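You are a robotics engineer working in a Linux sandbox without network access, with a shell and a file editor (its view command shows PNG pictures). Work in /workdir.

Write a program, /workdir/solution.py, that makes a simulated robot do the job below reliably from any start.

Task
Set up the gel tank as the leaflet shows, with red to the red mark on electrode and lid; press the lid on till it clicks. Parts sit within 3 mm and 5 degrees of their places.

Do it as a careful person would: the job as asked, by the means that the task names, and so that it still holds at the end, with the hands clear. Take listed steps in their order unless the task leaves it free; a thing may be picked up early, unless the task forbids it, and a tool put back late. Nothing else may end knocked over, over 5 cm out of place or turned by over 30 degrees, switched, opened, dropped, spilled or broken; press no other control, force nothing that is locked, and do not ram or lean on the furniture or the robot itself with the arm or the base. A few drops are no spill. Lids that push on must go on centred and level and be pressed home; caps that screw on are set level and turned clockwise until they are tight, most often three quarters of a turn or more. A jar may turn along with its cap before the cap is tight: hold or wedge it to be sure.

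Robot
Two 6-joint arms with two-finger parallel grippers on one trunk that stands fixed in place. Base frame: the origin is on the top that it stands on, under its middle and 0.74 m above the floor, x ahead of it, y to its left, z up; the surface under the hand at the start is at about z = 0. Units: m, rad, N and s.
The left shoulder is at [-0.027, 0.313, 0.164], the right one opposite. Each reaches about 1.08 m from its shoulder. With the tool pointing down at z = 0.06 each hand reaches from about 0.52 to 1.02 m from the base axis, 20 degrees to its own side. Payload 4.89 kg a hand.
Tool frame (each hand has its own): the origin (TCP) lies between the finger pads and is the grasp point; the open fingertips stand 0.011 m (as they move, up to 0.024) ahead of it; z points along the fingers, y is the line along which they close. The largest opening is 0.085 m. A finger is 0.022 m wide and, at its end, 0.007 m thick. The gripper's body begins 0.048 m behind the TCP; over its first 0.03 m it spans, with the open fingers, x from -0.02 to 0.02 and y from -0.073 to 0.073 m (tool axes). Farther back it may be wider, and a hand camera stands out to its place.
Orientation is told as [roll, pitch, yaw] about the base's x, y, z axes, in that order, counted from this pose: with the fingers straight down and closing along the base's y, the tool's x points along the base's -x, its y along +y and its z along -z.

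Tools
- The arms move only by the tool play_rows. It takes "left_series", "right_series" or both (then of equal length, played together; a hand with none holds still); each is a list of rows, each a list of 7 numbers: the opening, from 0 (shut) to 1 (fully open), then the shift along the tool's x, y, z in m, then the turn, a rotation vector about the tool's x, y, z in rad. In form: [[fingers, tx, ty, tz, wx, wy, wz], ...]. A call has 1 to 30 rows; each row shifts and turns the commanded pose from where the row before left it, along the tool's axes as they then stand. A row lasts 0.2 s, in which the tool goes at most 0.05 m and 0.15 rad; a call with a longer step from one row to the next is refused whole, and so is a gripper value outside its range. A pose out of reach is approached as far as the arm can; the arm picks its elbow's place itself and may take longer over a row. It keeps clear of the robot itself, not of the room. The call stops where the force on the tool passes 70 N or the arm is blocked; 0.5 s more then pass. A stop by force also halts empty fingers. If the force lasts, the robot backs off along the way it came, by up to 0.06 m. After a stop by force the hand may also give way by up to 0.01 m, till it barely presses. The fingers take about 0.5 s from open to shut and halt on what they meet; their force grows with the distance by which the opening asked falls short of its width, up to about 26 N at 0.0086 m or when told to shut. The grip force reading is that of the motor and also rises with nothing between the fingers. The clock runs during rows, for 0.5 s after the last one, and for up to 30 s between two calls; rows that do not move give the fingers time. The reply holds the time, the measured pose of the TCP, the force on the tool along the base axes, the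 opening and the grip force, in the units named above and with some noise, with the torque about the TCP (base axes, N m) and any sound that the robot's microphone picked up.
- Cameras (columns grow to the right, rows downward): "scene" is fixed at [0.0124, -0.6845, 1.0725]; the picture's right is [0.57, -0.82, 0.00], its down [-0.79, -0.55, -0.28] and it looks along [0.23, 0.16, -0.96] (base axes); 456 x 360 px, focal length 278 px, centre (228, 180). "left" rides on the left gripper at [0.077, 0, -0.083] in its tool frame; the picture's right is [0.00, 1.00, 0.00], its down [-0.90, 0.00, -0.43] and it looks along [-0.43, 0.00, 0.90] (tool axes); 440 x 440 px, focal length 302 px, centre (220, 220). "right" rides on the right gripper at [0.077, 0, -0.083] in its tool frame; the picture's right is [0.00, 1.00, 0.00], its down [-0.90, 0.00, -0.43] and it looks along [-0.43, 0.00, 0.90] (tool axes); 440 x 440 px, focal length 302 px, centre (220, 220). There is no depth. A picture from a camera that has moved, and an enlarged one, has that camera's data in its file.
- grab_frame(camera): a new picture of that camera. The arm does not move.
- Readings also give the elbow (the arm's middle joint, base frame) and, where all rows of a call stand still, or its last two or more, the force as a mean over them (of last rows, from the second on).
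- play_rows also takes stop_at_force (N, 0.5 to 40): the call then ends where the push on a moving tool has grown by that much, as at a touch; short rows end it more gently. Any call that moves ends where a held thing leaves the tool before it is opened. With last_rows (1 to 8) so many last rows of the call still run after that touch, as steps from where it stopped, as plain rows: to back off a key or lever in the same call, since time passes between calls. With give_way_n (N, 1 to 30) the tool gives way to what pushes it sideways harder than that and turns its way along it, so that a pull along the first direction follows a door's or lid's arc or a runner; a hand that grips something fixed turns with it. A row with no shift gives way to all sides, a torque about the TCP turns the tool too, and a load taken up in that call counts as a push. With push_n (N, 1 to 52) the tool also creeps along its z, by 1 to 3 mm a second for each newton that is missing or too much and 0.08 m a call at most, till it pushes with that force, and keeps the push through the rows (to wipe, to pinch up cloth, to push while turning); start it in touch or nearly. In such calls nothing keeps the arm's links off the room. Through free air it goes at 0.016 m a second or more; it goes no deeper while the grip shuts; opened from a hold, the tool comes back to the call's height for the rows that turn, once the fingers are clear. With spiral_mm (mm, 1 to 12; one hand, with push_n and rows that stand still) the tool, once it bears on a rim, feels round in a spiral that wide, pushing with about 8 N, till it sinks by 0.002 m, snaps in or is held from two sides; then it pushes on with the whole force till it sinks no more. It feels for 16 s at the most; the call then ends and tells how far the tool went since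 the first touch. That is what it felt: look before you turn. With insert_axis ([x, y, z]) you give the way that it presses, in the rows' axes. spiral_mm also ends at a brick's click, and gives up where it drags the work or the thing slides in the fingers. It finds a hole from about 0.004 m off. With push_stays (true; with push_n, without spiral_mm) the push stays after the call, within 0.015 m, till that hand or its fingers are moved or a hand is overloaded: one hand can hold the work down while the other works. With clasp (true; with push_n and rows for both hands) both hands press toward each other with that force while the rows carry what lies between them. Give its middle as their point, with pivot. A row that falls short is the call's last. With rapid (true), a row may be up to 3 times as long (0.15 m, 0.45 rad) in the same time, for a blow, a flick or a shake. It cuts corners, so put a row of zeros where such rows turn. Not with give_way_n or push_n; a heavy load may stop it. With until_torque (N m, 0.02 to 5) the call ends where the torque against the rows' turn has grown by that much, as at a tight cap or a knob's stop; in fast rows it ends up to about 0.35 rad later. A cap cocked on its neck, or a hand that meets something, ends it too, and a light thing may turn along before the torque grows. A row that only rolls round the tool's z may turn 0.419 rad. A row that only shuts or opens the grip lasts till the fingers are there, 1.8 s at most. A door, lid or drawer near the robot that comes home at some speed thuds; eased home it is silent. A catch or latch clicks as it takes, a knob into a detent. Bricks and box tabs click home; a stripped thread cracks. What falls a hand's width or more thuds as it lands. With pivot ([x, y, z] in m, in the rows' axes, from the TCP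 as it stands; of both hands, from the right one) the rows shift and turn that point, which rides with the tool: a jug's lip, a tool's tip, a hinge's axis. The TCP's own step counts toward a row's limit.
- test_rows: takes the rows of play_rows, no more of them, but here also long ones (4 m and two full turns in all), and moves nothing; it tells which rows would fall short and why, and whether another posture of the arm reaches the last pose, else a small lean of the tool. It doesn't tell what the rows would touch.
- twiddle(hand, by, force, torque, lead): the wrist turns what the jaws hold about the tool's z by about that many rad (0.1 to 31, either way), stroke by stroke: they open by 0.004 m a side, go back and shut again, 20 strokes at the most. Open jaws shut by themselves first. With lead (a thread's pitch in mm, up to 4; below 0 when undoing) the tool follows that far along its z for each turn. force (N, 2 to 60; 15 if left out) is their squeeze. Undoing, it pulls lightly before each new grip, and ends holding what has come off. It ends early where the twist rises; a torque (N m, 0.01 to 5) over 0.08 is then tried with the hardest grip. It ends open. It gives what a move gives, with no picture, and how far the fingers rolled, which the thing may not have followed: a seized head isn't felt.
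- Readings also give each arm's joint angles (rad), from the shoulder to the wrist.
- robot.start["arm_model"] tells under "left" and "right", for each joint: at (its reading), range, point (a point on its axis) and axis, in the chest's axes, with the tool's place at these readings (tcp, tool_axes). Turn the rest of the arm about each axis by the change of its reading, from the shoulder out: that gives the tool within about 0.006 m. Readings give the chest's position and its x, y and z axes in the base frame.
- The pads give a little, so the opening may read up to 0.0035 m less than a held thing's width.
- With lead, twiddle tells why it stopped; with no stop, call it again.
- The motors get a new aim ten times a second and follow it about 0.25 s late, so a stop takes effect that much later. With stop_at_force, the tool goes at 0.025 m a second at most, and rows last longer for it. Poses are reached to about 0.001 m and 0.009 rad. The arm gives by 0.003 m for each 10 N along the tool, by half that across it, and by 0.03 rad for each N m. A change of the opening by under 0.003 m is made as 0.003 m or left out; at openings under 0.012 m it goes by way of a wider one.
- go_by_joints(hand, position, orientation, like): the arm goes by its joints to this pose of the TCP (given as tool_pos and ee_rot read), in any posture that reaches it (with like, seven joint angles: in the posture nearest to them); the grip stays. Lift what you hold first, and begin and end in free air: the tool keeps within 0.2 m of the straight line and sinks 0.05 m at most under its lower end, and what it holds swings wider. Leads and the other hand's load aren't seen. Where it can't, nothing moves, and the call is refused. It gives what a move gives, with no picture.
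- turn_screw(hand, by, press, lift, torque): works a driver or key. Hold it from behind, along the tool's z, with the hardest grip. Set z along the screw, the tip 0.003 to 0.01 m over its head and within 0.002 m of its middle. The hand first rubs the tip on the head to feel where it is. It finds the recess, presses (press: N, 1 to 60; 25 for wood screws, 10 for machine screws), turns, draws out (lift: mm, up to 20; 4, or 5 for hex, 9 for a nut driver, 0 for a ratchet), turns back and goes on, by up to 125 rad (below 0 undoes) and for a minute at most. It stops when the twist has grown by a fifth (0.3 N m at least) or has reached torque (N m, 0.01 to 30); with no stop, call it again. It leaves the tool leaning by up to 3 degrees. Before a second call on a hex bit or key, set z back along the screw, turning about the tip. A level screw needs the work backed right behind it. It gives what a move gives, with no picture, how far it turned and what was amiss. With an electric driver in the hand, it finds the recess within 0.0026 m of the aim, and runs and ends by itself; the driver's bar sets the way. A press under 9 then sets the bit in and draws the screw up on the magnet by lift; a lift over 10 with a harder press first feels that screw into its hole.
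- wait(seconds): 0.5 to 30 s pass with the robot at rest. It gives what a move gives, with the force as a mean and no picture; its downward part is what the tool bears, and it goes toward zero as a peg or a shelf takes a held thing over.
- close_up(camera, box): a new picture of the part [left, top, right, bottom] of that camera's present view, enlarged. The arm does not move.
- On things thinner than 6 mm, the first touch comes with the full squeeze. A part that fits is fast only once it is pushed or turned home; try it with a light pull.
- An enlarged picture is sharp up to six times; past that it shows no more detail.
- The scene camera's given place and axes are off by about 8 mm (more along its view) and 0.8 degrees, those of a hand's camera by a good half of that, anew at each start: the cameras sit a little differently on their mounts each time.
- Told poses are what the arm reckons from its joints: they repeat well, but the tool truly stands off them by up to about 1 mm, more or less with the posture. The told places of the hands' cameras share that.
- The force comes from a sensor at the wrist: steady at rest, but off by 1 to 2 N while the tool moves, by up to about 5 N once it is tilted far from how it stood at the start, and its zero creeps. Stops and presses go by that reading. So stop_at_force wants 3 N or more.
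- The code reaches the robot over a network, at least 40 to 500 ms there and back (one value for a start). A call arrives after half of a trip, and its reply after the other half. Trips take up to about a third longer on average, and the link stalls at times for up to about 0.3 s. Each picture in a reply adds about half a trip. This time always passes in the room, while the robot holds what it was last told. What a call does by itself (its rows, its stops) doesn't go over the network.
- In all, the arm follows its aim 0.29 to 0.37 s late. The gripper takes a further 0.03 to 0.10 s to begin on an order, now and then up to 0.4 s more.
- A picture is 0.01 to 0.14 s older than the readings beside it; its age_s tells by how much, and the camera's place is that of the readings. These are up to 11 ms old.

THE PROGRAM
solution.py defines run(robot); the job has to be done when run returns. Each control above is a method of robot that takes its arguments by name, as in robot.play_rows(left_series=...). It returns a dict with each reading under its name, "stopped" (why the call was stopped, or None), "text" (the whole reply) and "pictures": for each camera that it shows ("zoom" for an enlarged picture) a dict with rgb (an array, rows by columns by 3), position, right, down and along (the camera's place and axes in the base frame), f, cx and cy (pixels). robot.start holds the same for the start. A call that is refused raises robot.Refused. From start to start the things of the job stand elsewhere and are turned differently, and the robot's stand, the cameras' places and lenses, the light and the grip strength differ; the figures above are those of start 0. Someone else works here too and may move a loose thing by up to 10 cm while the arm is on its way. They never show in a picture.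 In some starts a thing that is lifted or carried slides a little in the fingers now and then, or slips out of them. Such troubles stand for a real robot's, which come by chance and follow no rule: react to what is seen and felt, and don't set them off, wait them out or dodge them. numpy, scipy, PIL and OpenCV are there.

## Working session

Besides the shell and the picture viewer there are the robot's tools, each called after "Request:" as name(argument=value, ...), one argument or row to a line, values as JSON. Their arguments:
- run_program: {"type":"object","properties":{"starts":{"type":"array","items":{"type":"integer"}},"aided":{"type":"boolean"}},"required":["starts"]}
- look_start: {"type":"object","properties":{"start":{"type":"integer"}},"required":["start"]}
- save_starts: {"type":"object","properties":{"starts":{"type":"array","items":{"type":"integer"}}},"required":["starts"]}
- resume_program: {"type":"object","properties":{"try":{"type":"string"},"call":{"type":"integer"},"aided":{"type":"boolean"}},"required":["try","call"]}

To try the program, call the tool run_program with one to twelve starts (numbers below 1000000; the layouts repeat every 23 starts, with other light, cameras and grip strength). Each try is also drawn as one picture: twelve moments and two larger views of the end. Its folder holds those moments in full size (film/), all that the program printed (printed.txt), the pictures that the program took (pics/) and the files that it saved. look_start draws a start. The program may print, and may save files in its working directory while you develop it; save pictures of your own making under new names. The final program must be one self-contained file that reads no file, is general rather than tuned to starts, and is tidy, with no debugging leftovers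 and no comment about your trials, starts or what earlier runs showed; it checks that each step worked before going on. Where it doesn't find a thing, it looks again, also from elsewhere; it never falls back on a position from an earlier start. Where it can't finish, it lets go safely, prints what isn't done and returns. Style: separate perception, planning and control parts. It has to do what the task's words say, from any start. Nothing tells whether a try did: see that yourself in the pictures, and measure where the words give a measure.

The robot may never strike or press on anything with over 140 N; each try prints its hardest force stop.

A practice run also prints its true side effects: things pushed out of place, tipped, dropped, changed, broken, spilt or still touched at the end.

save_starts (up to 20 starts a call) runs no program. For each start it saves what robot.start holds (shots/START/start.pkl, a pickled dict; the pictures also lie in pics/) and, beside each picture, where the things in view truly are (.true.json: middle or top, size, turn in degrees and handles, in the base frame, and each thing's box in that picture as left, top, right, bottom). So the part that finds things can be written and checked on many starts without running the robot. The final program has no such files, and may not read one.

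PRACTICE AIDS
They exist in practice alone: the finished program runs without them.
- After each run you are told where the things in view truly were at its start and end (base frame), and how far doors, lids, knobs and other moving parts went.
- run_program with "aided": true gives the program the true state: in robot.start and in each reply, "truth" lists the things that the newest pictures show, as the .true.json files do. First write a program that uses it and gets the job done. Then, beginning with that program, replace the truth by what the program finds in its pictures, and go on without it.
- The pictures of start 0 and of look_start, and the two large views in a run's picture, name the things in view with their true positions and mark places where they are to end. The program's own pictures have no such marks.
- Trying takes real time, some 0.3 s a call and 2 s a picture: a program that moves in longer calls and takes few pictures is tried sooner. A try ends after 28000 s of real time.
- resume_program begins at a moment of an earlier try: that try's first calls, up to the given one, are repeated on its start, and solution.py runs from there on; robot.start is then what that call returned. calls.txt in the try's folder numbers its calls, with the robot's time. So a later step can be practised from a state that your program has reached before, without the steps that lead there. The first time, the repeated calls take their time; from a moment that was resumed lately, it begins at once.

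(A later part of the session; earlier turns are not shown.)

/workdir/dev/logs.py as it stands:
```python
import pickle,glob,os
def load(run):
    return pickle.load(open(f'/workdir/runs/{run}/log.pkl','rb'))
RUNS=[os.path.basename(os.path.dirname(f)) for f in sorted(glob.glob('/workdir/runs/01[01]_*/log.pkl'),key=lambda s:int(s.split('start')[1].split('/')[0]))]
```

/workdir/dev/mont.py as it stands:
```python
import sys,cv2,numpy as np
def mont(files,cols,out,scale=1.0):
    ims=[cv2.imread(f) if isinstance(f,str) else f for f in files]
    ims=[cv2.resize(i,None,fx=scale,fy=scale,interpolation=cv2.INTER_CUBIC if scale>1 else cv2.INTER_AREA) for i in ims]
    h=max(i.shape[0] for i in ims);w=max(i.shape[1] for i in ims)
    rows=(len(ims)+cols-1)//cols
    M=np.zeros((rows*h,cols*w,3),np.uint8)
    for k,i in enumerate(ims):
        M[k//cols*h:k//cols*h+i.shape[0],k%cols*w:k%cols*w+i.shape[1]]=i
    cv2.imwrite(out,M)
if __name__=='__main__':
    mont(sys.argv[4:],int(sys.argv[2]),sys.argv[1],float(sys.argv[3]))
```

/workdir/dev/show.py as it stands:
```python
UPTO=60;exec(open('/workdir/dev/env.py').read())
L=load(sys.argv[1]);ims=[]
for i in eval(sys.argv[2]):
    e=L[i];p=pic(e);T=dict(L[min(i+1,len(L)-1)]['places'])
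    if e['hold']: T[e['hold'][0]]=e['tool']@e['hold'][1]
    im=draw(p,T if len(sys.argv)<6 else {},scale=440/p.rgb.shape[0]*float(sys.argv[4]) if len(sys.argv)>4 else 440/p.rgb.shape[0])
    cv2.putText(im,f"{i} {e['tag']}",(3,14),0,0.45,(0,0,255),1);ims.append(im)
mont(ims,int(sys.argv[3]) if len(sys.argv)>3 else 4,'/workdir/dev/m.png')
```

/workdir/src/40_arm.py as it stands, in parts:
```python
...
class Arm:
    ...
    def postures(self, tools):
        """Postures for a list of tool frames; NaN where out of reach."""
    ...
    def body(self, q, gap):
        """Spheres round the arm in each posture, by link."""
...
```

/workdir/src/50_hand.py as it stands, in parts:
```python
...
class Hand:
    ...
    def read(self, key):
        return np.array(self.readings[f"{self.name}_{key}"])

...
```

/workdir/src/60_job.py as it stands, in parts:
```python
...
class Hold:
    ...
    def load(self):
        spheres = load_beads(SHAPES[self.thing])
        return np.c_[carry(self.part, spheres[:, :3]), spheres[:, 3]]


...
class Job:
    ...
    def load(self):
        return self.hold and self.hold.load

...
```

```bash
cd /workdir && export OMP_NUM_THREADS=1 OPENBLAS_NUM_THREADS=1; sed -n '/428.4   !!/,/596.8/p' runs/017_start100/trace.txt | grep -v " pic " | cut -c1-165; echo; sed -n '/151.6   !!/,/215/p' runs/017_start107/trace.txt | grep -v " pic " | cut -c1-190 | head -30; echo; sed -n '/982.5/,$p' runs/017_start105/trace.txt | cut -c1-190 | tail -22
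```

```text
 428.4   !! Setback the lid slipped out of the fingers
 428.4  > put_back #237
 428.4  > search_for lid #237
 433.8   accept lid 0.82/382 moved 2.6mm 0.5deg err [ 1.6 -0.5  0.3] yaw -135.5/-135.0 tilt 0.0/0
 433.8   > check_closely lid #241
 437.1    accept lid 0.81/188 moved 0.3mm 0.1deg err [ 1.5 -0.6  0.1] yaw -135.4/-135.0 tilt 0.0/0
 437.1    = True
 437.1 > shift lid #243
 437.1  > plan lid #243
 437.1   = direct True pinch 0 merit 0.069 drop 0.0 tilt 0/0 tip [ 0.  0. 49.]
 437.1  > take lid #243
 441.1   accept lid 0.73/147 moved 2.9mm 0.1deg err [2.6 2.  0.2] yaw -135.5/-135.0 tilt 0.0/0
 451.6  > insert #251
 456.5   in hand lid 0.68/82 shift [  0.2  -0.6 -11.4] [-0.   0.2 -0.3] err [ -3.3  -0.3 -11.4] yaw -20.6/-20.0 tilt 0.4/0
 458.2   accept tank 0.77/174 moved 0.7mm 0.1deg err [ 1.9 -0.3  1.8] yaw -20.4/-20.0 tilt 0.0/0
 458.2   > lower #254
 464.3    = height -7.1
 464.3   > press #257
 486.8   in hand lid 0.62/73 shift [0.1 0.1 2.6] [-0.1  0.9  0. ] err [ -2.2   0.1 -12.1] yaw -20.6/-20.0 tilt 1.2/2
 488.5   accept tank 0.77/175 moved 0.4mm 0.0deg err [ 2.2 -0.1  1.8] yaw -20.4/-20.0 tilt 0.0/0
 488.5   > lower #278
 495.4    = height -9.4
 495.4   > press #281
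 515.8   > check_tank #298
 520.8    REJECT tank 0.00/0 moved 0.0mm 0.0deg err [ 1.2 -0.1  1.8] yaw -20.4/-20.0 tilt 0.0/0
 520.8    > search_for tank #302
 555.1     accept tank 0.68/177 moved 4.1mm 0.3deg err [2.4 3.5 0.2] yaw -20.2/-20.0 tilt 0.0/0
 555.1     > check_closely tank #320
 576.0      = False
 580.5     accept tank 0.55/263 moved 0.4mm 0.0deg err [2.1 3.7 0.1] yaw -20.1/-20.0 tilt 0.0/0
 580.5     > check_closely tank #329
 590.1        #334 play_rows STOP stopped in row 4 (left hand): the held thing left the tool; the commanded pose is now the measured one  F [-0.5  0.4  0.6] gap 0.0
 592.4      !! Setback the lid slipped out of the fingers
 592.4  > put_back #334
 592.4  > search_for lid #334

 151.6   !! Setback the carrier slipped out of the fingers
 151.6  > put_back #80
 151.6  > search_for carrier #80
 156.6   accept carrier 0.73/699 moved 10.4mm 1.6deg err [-0.  -1.1  0.1] yaw 105.8/-75.0 tilt 0.0/0
 156.6   > check_closely carrier #84
 159.7    accept carrier 0.73/296 moved 0.5mm 0.1deg err [-0.1 -0.6  0. ] yaw 105.7/-75.0 tilt 0.0/0
 159.7    = True
 159.7  NOT SEATED carrier [-160.9 -264.   -26. ]
 159.7 > shift carrier #86
 159.7  > plan carrier #86
 159.7   = direct True pinch 0 merit 0.048 drop 0.0 tilt 23/23 tip [-1.3  0.  28. ]
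 159.7  > take carrier #86
 164.7   accept carrier 0.85/311 moved 0.3mm 0.1deg err [-0.  -0.6  0.3] yaw 105.8/-75.0 tilt 0.0/0
 176.9   !! Setback the fingers missed the carrier
 176.9  > put_back #96
 176.9  > search_for carrier #96
 182.4   accept carrier 0.75/706 moved 25.4mm 0.2deg err [ 0.1 -1.   0.3] yaw 106.1/-74.0 tilt 0.0/0
 182.4   > check_closely carrier #100
 185.9    accept carrier 0.78/296 moved 0.5mm 0.1deg err [-0.3 -0.6  0.1] yaw 106.2/-74.0 tilt 0.0/0
 185.9    = True
 185.9  NOT SEATED carrier [-184.  -253.4  -26. ]
 185.9 > shift carrier #102
 185.9  > plan carrier #102
 185.9   = direct True pinch 0 merit 0.051 drop 0.0 tilt 15/15 tip [-2.8  0.  26.9]
 185.9  > take carrier #102
 191.7   accept carrier 0.79/326 moved 0.5mm 0.0deg err [ 0.1 -0.8  0.5] yaw 106.1/-74.0 tilt 0.0/0
 199.4     #110 play_rows STOP stopped in row 5 (right hand): the held thing left the tool; the commanded pose is now the measured one  F [ 0.5 -0.1 -0.3] gap 0.0133
 201.1   !! Setback the carrier did not come free
 201.1  > put_back #110
 202.3  > search_for carrier #111

1002.7   pic 131 hover
1002.7   in hand lid 0.84/83 shift [-0.9  0.  -0.4] [0.4 0.1 0.1] err [-0.7 -0.1 -0.3] yaw 99.3/100.0 tilt 0.6/0
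1004.7   accept tank 0.62/124 moved 0.3mm 0.0deg err [-0.2  0.4 -0.1] yaw 99.4/100.0 tilt 0.1/0
1004.7   > lower #477
1005.9      #479 play_rows STOP stopped in row 17 (right hand): the force on the tool changed by as much as was asked; the commanded pose now   F [ 0.8 -0.1  0.7] gap 0.05
1010.2    = height 1.5
1010.2   > press #479
1015.9      #485 play_rows   snap F [-5.7  3.9 24.6] gap 0.05
1022.3 > inspect #488
1022.3  > check_tank #488
1024.5   pic 132 look
1024.5     #491 play_rows STOP stopped in row 7 (right hand): the arm was blocked (upper arm on something outside); the commanded pose is now  F [ 0.7 -0.7 -1.5] gap 0.0853
1029.0     #493 play_rows STOP stopped in row 2 (right hand): the arm was blocked (upper arm on something outside); the commanded pose is now  F [ 0.8 -0.3 -1.1] gap 0.0853
1031.6   NO TRAVEL to [ 205.  -677.9  228.2] from [ 208.1 -675.   229.6]
1033.8   pic 133 look
1033.8  accept lid 0.59/369 moved 0.8mm 0.3deg err [-1.8 14.2 -0.2] yaw 99.5/100.0 tilt 0.4/0
1033.8  sits lid [-0.   0.7 -0.1]
1033.8 > withdraw #496
1033.8  > put_back #496
1036.9  pic 134 look
1036.9 END [('tank', [0.0, 0.0, 24.0], 0.0, 0), ('carrier', [-0.0, -1.0, 44.0], 0.0, 0), ('black electrode', [-99.0, -1.0, 48.0], 0.0, 0), ('red electrode', [98.0, -0.0, 48.0], 0.0, 0), ('ga
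1036.9 cpu 165 calls 498 pics 135
```

```bash
cd /workdir && export OMP_NUM_THREADS=1 OPENBLAS_NUM_THREADS=1; ls runs/017_start105 runs/017_start105/film; cat > dev/t16.py <<'E'
UPTO=60;exec(open('/workdir/dev/env.py').read())
L=load('017_start105')
for i in range(129,135):
    e=L[i];q=ARMS['right'].postures(e['tool'])[0];b=ARMS['right'].body(q,.085)
    print(i,e['tag'],e['clock'],e['tool'][:3,3]*1e3,q,'elbow',b['upper'][0][0,-1],[(t['name'],t['centre']) for t in e['truth'] if t['name'] in('gel tank','gel tank leaflet')])
E
python3 dev/t16.py; python3 dev/show.py 017_start105 "[131,132,133,134]" 4 0.8; cp dev/m.png dev/m1.png; grep -n "pic.*hover" runs/017_start100/trace.txt | tail -3
```

```text
runs/017_start105:
calls.txt
film
film.png
log.pkl
pics
printed.txt
solution.py
trace.txt

runs/017_start105/film:
00_0s.png
01_49s.png
02_76s.png
03_116s.png
04_151s.png
05_230s.png
06_287s.png
07_435s.png
08_563s.png
09_778s.png
10_911s.png
11_1038s.png
129 look<check_tank<inspect 982.5 [ 230.3 -623.4  159.4] [-1.42 -0.36  2.3   1.59  1.56 -2.13] elbow [ 0.18 -0.25  0.56] [('gel tank', [0.251, -0.551, 0.024]), ('gel tank leaflet', [0.583, -0.598, 0.133])]
130 take<shift<<module> 988.3 [ 394.8 -795.3  118.9] [-0.96  0.29  1.83  1.88  1.89 -0.9 ] elbow [ 0.25 -0.44  0.57] [('gel tank', [0.251, -0.551, 0.024]), ('gel tank leaflet', [0.583, -0.598, 0.133])]
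131 hover<over_tank<insert 1002.7 [ 252.1 -550.9  174.7] [-0.84 -0.47  2.36  1.67  1.9  -0.96] elbow [ 0.04 -0.18  0.54] [('gel tank', [0.251, -0.551, 0.024]), ('gel tank leaflet', [0.583, -0.598, 0.133])]
132 look<check_tank<inspect 1024.5 [ 277.3 -526.8  266.3] [-0.59 -0.55  2.19  1.51  2.   -1.26] elbow [-0.04 -0.18  0.53] [('gel tank', [0.251, -0.551, 0.024]), ('gel tank leaflet', [0.583, -0.598, 0.133])]
133 look<check_tank<inspect 1033.8 [ 209.9 -662.8  238.8] [-1.57 -0.48  2.17  1.49  1.51 -2.8 ] elbow [ 0.21 -0.22  0.54] [('gel tank', [0.252, -0.565, 0.024]), ('gel tank leaflet', [0.583, -0.598, 0.133])]
134 look<withdraw<<module> 1036.9 [ 239.6 -558.9  219.3] [-1.05 -0.75  2.38  1.66  1.77 -1.77] elbow [ 0.04 -0.1   0.47] [('gel tank', [0.252, -0.565, 0.024]), ('gel tank leaflet', [0.583, -0.598, 0.133])]
211: 392.1   pic 58 hover
265: 456.5   pic 67 hover
271: 486.8   pic 68 hover
```

View /workdir/runs/017_start105/film.png

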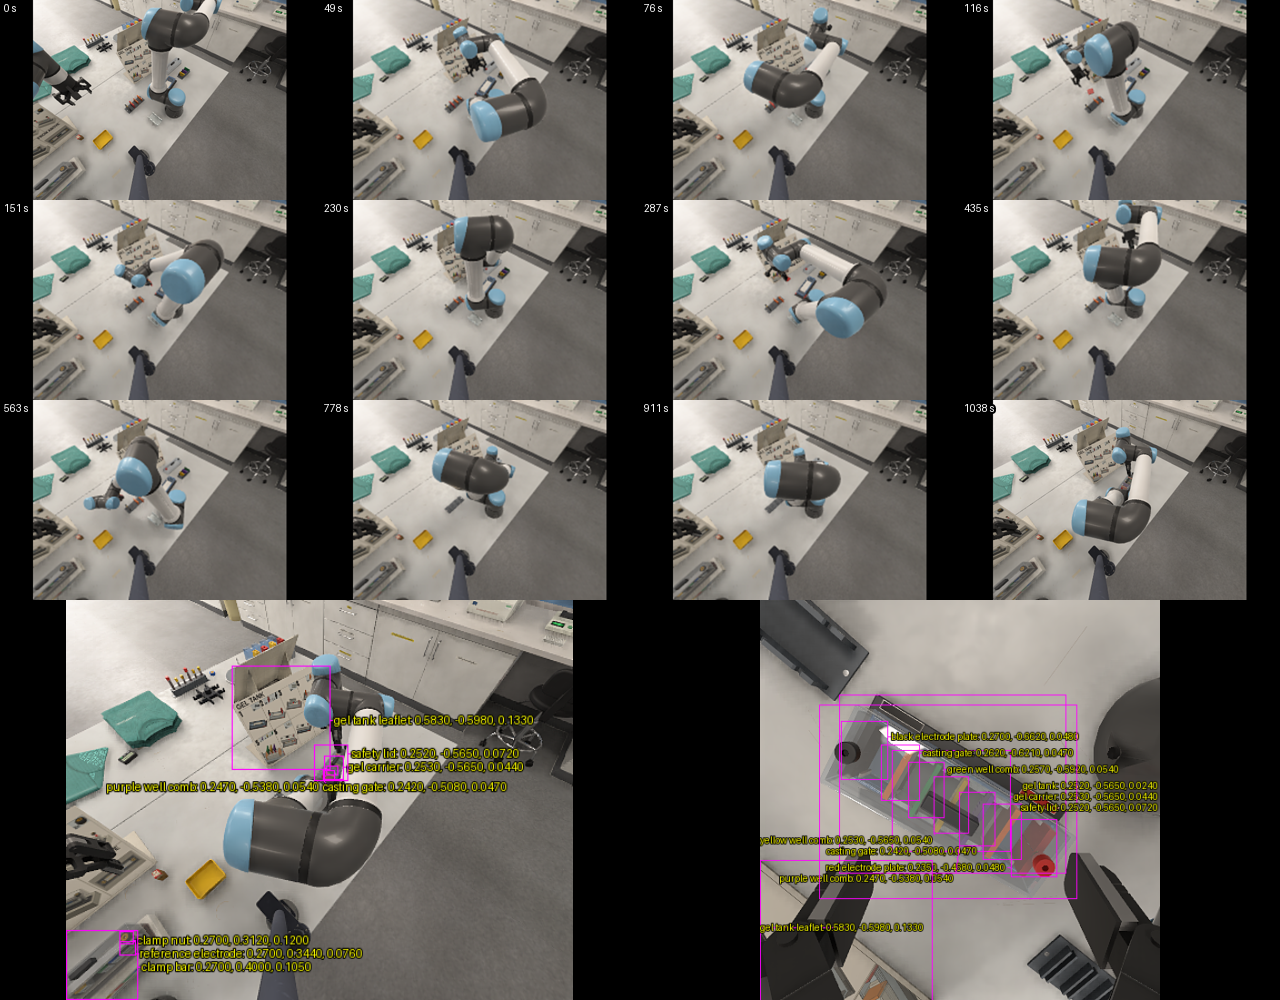

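```bash
cd /workdir; wc -l src/*; cat src/00_head* src/10_geometry* src/20_parts*
```

```text
    13 src/00_head.py
    77 src/10_geometry.py
   272 src/20_parts.py
   369 src/30_perception.py
   236 src/35_scene.py
   173 src/40_arm.py
   437 src/45_planner.py
   100 src/50_hand.py
   426 src/60_job.py
  2103 total
"""Sets up a gel tank: electrodes, carrier, casting gates, combs and lid."""

import itertools
from collections import Counter
from dataclasses import dataclass
from functools import cache, cached_property

import cv2
import numpy as np
from scipy.optimize import least_squares, linear_sum_assignment
from scipy.spatial.transform import Rotation

MM = 1e-3


# ---------------------------------------------------------------------------
# Geometry
# ---------------------------------------------------------------------------

def rot(axis, angle):
    """Turn about the x, y or z axis (0, 1, 2); a list of angles gives a stack."""
    angle = np.asarray(angle, float)
    c, s = np.cos(angle), np.sin(angle)
    i, j = (axis + 1) % 3, (axis + 2) % 3
    m = np.zeros(angle.shape + (3, 3))
    m[..., axis, axis] = 1.0
    m[..., i, i], m[..., j, j], m[..., j, i], m[..., i, j] = c, c, s, -s
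    return m


def frame(position=(0.0, 0.0, 0.0), axes=np.eye(3)):
    m = np.eye(4)
    m[:3, :3], m[:3, 3] = axes, position
    return m


def flat_frame(x, y, yaw=0.0, z=0.0):
    return frame((x, y, z), rot(2, yaw))


def turned(axis, angle):
    return frame(axes=rot(axis, angle))


def twist_frame(twist):
    """Frame from a shift and a rotation vector."""
    return frame(twist[:3], cv2.Rodrigues(np.array(twist[3:], float))[0])


def turn_vector(axes):
    return Rotation.from_matrix(axes).as_rotvec()


def inverse(m):
    return frame(-m[:3, :3].T @ m[:3, 3], m[:3, :3].T)


def carry(m, points):
    return np.asarray(points) @ m[:3, :3].T + m[:3, 3]


def raised(m, height):
    return frame((0.0, 0.0, height)) @ m


def yaw_of(m):
    return np.arctan2(m[1, 0], m[0, 0])


def wrap(angle):
    return (angle + np.pi) % (2 * np.pi) - np.pi


def unit(v):
    return v / (np.linalg.norm(v, axis=-1, keepdims=True) + 1e-12)


def apart(a, b):
    """Distance and angle between two frames."""
    return (np.linalg.norm(a[:3, 3] - b[:3, 3]),
            np.linalg.norm(turn_vector(a[:3, :3].T @ b[:3, :3])))


def between(a, b, step, turn):
    """Frames on the straight way from a (left out) to b."""
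    distance, angle = apart(a, b)
    count = int(max(1, np.ceil(distance / step), np.ceil(angle / turn)))
    spin = turn_vector(a[:3, :3].T @ b[:3, :3])
    return [frame(a[:3, 3] + (b[:3, 3] - a[:3, 3]) * t, a[:3, :3] @ cv2.Rodrigues(spin * t)[0])
            for t in np.arange(1, count + 1) / count]


# ---------------------------------------------------------------------------
# The things of the job, measured in mm. Each has its origin under its middle
# and z up; the tank's and the lid's x points to the red end, a plate's x
# through its faces.
# ---------------------------------------------------------------------------

CHANNELS = (None, "any", "light", "dark", "warm", "red", "orange", "yellow", "green", "blue", "purple")
SIDES = (-1, 1)


def span(extent):
    """A range as (low, high); a single number n stands for -n..n."""
    return (-extent, extent) if np.isscalar(extent) else tuple(sorted(extent))


def block(x, y, z):
    """A box as its middle and its half sizes, in m."""
    spans = np.array([span(x), span(y), span(z)]) * MM
    return np.array([spans.mean(axis=1), (spans[:, 1] - spans[:, 0]) / 2])


def corners(box):
    return box[0] + box[1] * np.array(list(itertools.product(SIDES, repeat=3)))


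def rectangle(u, v):
    (u0, u1), (v0, v1) = span(u), span(v)
    return [(u0, v0), (u1, v0), (u1, v1), (u0, v1)]


def circle(u, radius):
    return [(u + radius * np.cos(a), radius * np.sin(a)) for a in np.arange(16) * np.pi / 8]


def prism(outline, extent, rim="any", crease="any", axis=2, step=3.0, foot=True, rounding=0.0):
    """Points on the edges of an anticlockwise outline drawn out along an axis.

    Each row holds a point, the normals of the two faces that meet there, the channels
    in which the edge shows with one and with both faces in view, and its radius.
    """
    outline, (low, high), rows = np.array(outline, float), span(extent), []
    sides = np.roll(outline, -1, axis=0) - outline
    normals = np.c_[unit(sides[:, ::-1] * (1, -1)), np.zeros(len(sides))]

    def add(start, end, first, second):
        count = max(int(round(np.linalg.norm(end - start) / step)), 1 if len(outline) > 4 else 3)
        for t in (np.arange(count) + 0.5) / count:
            rows.append([(start + t * (end - start)) * MM, first, second])

    for i, (point, side) in enumerate(zip(outline, sides)):
        for level, facing in ((high, 1), (low, -1))[:1 + foot]:
            add(np.r_[point, level], np.r_[point + side, level], normals[i], (0, 0, facing))
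        if high > low and np.cross(normals[i - 1], normals[i])[2] > 0:
            add(np.r_[point, low], np.r_[point, high], normals[i - 1], normals[i])
    rows = np.roll(np.array(rows), axis + 1, axis=2).reshape(-1, 9)
    return np.c_[rows, np.tile((CHANNELS.index(rim), CHANNELS.index(crease), rounding * MM), (len(rows), 1))]


def rim_probes(channel, x, y, z, margin, count):
    """Probes across the outline of a rectangle: (channel, point inside, point outside)."""
    long = [(channel, (u, s * (y - margin), z), (u, s * (y + margin), z))
            for s in SIDES for u in np.linspace(-x + 2 * margin, x - 2 * margin, count)]
    return long + [(channel, (s * (x - margin), v, z), (s * (x + margin), v, z))
                   for s in SIDES for v in (-y / 2, y / 2)]


@dataclass(frozen=True, eq=False)
class Pinch:
    """A piece of a part that the fingers can close on, along one of the part's axes."""
    piece: np.ndarray
    axis: int
    opening: float
    penalty: float = 0.0

    @property
    def width(self):
        return 2 * self.piece[1, self.axis]


@dataclass(frozen=True, eq=False)
class Shape:
    solids: list                # boxes that make up the thing
    edges: np.ndarray           # rows of prism()
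    probes: list = ()           # contrasts that tell it from above, see rim_probes()
    enough: float = 0.0         # the probes' least sum where the thing stands
    sure: float = 0.55          # least share of its edges that pictures must bear out
    paints: list = ()           # (box, channel, weight) for telling it in any attitude
    pinches: list = ()
    rests: list = ()            # attitudes in which it may be put down on the bench
    twins: list = ()            # turns about its middle that leave it looking the same
    hides: bool = True          # whether its solids are true enough to tell what it hides

    @cached_property
    def hull(self):
        return np.vstack([corners(box) for box in self.solids])

    @cached_property
    def bounds(self):
        return block(*(np.c_[self.hull.min(axis=0), self.hull.max(axis=0)] / MM))

    def alike(self, pose):
        """The frames that stand for the same placing as this one."""
        middle = frame(self.bounds[0])
        return [pose] + [pose @ middle @ twin @ inverse(middle) for twin in self.twins]


UPRIGHT, HALF_TURN = np.eye(4), turned(2, np.pi)
LYING = [turned(1, s * np.pi / 2) for s in SIDES]


def tank_shape():
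    solids = [block(125, 50, (0, 10)), block(106, 32, (10, 14)), block(63.5, 28.5, (14, 26))]
    base = prism(rectangle(125, 50), (1, 10), "dark", None, step=5, rounding=1.5)
    edges = [base[np.abs(np.abs(base[:, 0]) - 90 * MM) > 27 * MM],     # not beside the labels
             prism(rectangle(111.2, 37.1), (40, 40), "blue", None, step=5, foot=False),
             prism(rectangle(63.5, 28.5), (26, 26), "light", "light", step=5, foot=False)]
    probes = rim_probes("dark", 125, 50, 10, 7, 4)
    for s in SIDES:
        solids += [block(106, (s * 28.5, s * 32), (10, 48)), block((s * 102.5, s * 106), 32, (10, 48)),
                   block(111, (s * 32, s * 37), (35, 40)), block((s * 106, s * 111), 37, (35, 40))]
        solids += [block((t * x - 1.75, t * x + 1.75), (s * 24, s * 28.5), (14, 46))
                   for t in SIDES for x in (52.3, 62.3, 92)]
        probes += [("red", (x, s * 43, 10), (-x, s * 43, 10)) for x in (75, 90, 105)]
        probes += [("light", (s * 45, y, 26), (s * 85, y, 14)) for y in (-12, 12)]
        probes += [("blue", (s * 85, y, 14), (s * 30, y, 26)) for y in (-12, 12)]
    labels = [(block((67, 113), (s * 40, s * 47), (10, 10.5)), "red", 1) for s in SIDES]
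    return Shape(solids, np.vstack(edges), probes, 12, paints=labels + [(block(125, 50, (0, 10)), "black", 1)])


def rack_shape(length, solids, slots, colours):
    probes = rim_probes("dark", length, 31, 4, 7, 3)
    probes += [(colour, (x, s * y, 45), (x, s * 60, 4))
               for colour in colours for x in slots for s in SIDES for y in (8, 20)]
    solids = [block(length, 31, (0, 4))] + solids
    return Shape(solids, prism(rectangle(length, 31), (0, 4), "dark", None, step=4), probes, 17,
                 paints=[(box, "black", 1) for box in solids], twins=[HALF_TURN])


def plate_pinches(thickness, z, opening):
    body = block(thickness / 2, 28, z)
    return [Pinch(body, 0, opening), Pinch(body, 1, 0.070, 0.02)]


def electrode_shape(channel):
    body, pin = block(4, 28, (0, 52)), block(2.3, 2.3, (52, 67))
    edges = [prism(rectangle(4, 28), (0, 52), channel if channel == "red" else "any"),
             prism(circle(0, 3.8), (52, 53.5), "yellow", None),
             prism(circle(0, 2), (54, 65.5), "yellow", None, step=2, foot=False)]
    return Shape([body, pin], np.vstack(edges), paints=[(body, channel, 1), (pin, "yellow", 6)],
                 pinches=plate_pinches(8, (0, 52), 0.026) + [Pinch(body, 2, 0.085, 0.04)],
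                 rests=[UPRIGHT] + LYING, twins=[HALF_TURN])


def gate_shape():
    body = block(3, 28, (0, 42))
    return Shape([body], prism(rectangle(3, 28), (0, 42), "orange"), paints=[(body, "orange", 1)],
                 pinches=plate_pinches(6, (0, 42), 0.022) + [Pinch(body, 2, 0.056, 0.04)],
                 rests=[UPRIGHT] + LYING, twins=[turned(axis, np.pi) for axis in range(3)])


def comb_shape(channel):
    spine, teeth = block(2.5, 28, (22.5, 44)), block(1, 22.5, (0, 22.5))
    return Shape([spine, teeth], prism(rectangle(2.5, 28), (22.5, 44), channel),
                 paints=[(spine, channel, 1), (teeth, channel, 0.5)],
                 pinches=plate_pinches(5, (22.5, 44), 0.019) + [Pinch(block(1, 22.5, (0, 44)), 2, 0.058, 0.05)],
                 rests=LYING, twins=[HALF_TURN])


def carrier_shape():
    notches = [(x + dx, z) for x in (28, 0, -28)
               for dx, z in ((5, 36), (2.8, 33), (2.8, 28.5), (-2.8, 28.5), (-2.8, 33), (-5, 36))]
    wall = [(z, x) for x, z in [(-50, 0), (50, 0), (50, 36)] + notches + [(-50, 36)]][::-1]
    floor = block(50, 28, (0, 4))
    solids, edges, probes = [floor], [prism(rectangle(50, 23), (0, 4))], []
    pinches = [Pinch(block(50, 28, (0, 36)), 1, 0.074), Pinch(block(50, 19, (0, 4)), 2, 0.022, 0.04)]
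    for s in SIDES:
        y = (s * 23, s * 28)
        solids += [block(50, y, (0, 28.5))]
        solids += [block((t * a, t * b), y, (28.5, 36)) for t in SIDES for a, b in ((4, 24), (32, 50))]
        edges += [prism(wall, y, axis=1)]
        probes += [("light", (t * x, s * 25.5, 36), (t * x, s * beside, 36))
                   for t in SIDES for x in (10, 18, 38, 46) for beside in (18, 33)]
        probes += [("light", (x + dx, s * 25.5, 36), (x, s * 25.5, 36))
                   for x in (-28, 0, 28, -55, 55) for dx in (-11, 11) if abs(x + dx) < 50]
        pinches += [Pinch(block(50, y, (4, 36)), 1, 0.024, 0.015)]
    return Shape(solids, np.vstack(edges), probes, 30, pinches=pinches, rests=[UPRIGHT] + LYING,
                 twins=[HALF_TURN])


def lid_shape():
    handle = block(25, 7, (46, 64))
    sockets = [block((s * 91, s * 105), 7, (46, 56)) for s in SIDES]
    edges = [prism(rectangle(111, 37), (0, 46), step=8),
             prism(rectangle(24.8, 7), (46, 64), "dark", None, step=2.5, rounding=1.8),
             prism(circle(-98, 8.8), (46, 56), "dark", None),
             prism(circle(98, 8.8), (46, 56), "red", None)]
    probes = [("warm", outside, inside) for _, inside, outside in rim_probes(None, 111, 37, 46, 12, 3)]
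    probes += [("dark", (x, 0, 64), (x, s * 22, 46)) for s in SIDES for x in (-18, 0, 18)]
    probes += [("dark", (s * 18, 0, 64), (s * x, 0, 46)) for s in SIDES for x in (45, 70)]
    probes += [(channel, (x, 0, 54), (x + dx, s * dy, 46)) for channel, x in (("dark", -98), ("red", 98))
               for s in SIDES for dx, dy in ((0, 22), (-0.2 * x, 18), (-0.3 * x, 5))]
    return Shape([block(111, 37, (0, 46)), handle] + sockets, np.vstack(edges), probes, 20, 0.45,
                 paints=[(handle, "black", 1), (sockets[0], "black", 1), (sockets[1], "red", 2)],
                 pinches=[Pinch(handle, 1, 0.040), Pinch(handle, 0, 0.070, 0.012)],
                 rests=[UPRIGHT])


# A leaflet's origin is the middle of its lower front edge; its face leans back along y.
LEAFLET_WIDTH, LEAFLET_SIDE = 420, [(0, 0), (193, 0), (155, 265)]


def leaflet_shape():
    x, slope = LEAFLET_WIDTH / 2, np.r_[0, LEAFLET_SIDE[2]]
    probes = [("warm", np.r_[u, 0, 0] + 0.05 * slope, (u, -18, 0)) for u in np.linspace(20 - x, x - 20, 10)]
    probes += [("warm", np.r_[s * (x - 14), 0, 0] + t * slope, np.r_[s * (x + 18), 0, 0] + t * slope)
               for s in SIDES for t in (0.05, 0.2, 0.35, 0.5, 0.7, 0.9)]
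    edges = prism(LEAFLET_SIDE, x, "warm", "warm", axis=0, step=8)
    on_face = np.abs(edges[:, 1:3] @ unit(slope[:0:-1] * (1, -1))) < MM
    steps = [block(x, (t * slope[1], 193 - 38 * t), (t * slope[2], (t + 0.1) * slope[2])) for t in np.arange(10) / 10]
    return Shape(steps, edges[on_face], probes, 12, 0.35, hides=False)


PLATE_SLOTS, COMB_SLOTS = (-63, -21, 21, 63), (-42, 0, 42)
SHAPES = {
    "leaflet": leaflet_shape(),
    "tank": tank_shape(),
    "plate rack": rack_shape(
        87, [block((x + s * 4.3, x + s * 8.3), 28, (4, 16)) for x in PLATE_SLOTS for s in SIDES],
        PLATE_SLOTS, ("red", "orange")),
    "comb rack": rack_shape(
        72, [block(59, (s * 23, s * 28), (4, 28.5)) for s in SIDES]
        + [block((s * a, s * b), (t * 23, t * 28), (28.5, 36))
           for s in SIDES for t in SIDES for a, b in ((4, 38), (46, 59))],
        COMB_SLOTS, ("yellow", "purple", "green")),
    "red electrode": electrode_shape("red"),
    "black electrode": electrode_shape("black"),
    "carrier": carrier_shape(),
    "first gate": gate_shape(),
    "second gate": gate_shape(),
    "purple comb": comb_shape("purple"),
    "yellow comb": comb_shape("yellow"),
    "green comb": comb_shape("green"),
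    "lid": lid_shape(),
}

# Each rack's slots, the height at which parts stand in them, and the parts that it keeps.
RACKS = {
    "plate rack": (PLATE_SLOTS, 4, ("red electrode", "first gate", "second gate", "black electrode")),
    "comb rack": (COMB_SLOTS, 6, ("purple comb", "yellow comb", "green comb")),
}

# The leaflet's steps in their order: the parts of each, and their seats (x, z) in the tank.
STEPS = [
    {"red electrode": (98, 14), "black electrode": (-98, 14)},
    {"carrier": (0, 26)},
    {"first gate": (57.3, 26), "second gate": (-57.3, 26)},
    {"purple comb": (28, 32), "yellow comb": (0, 32), "green comb": (-28, 32)},
    {"lid": (0, 40)},
]
SEATS = {thing: seat for step in STEPS for thing, seat in step.items()}


def seat_of(thing, tank):
    x, z = SEATS[thing]
    return tank @ frame((x * MM, 0.0, z * MM))


def finger_reach(gap):
    """How far the fingertips stand ahead of the TCP at an opening."""
    return 0.0243 - 0.0133 * ((gap - 0.015) / 0.070) ** 2
```

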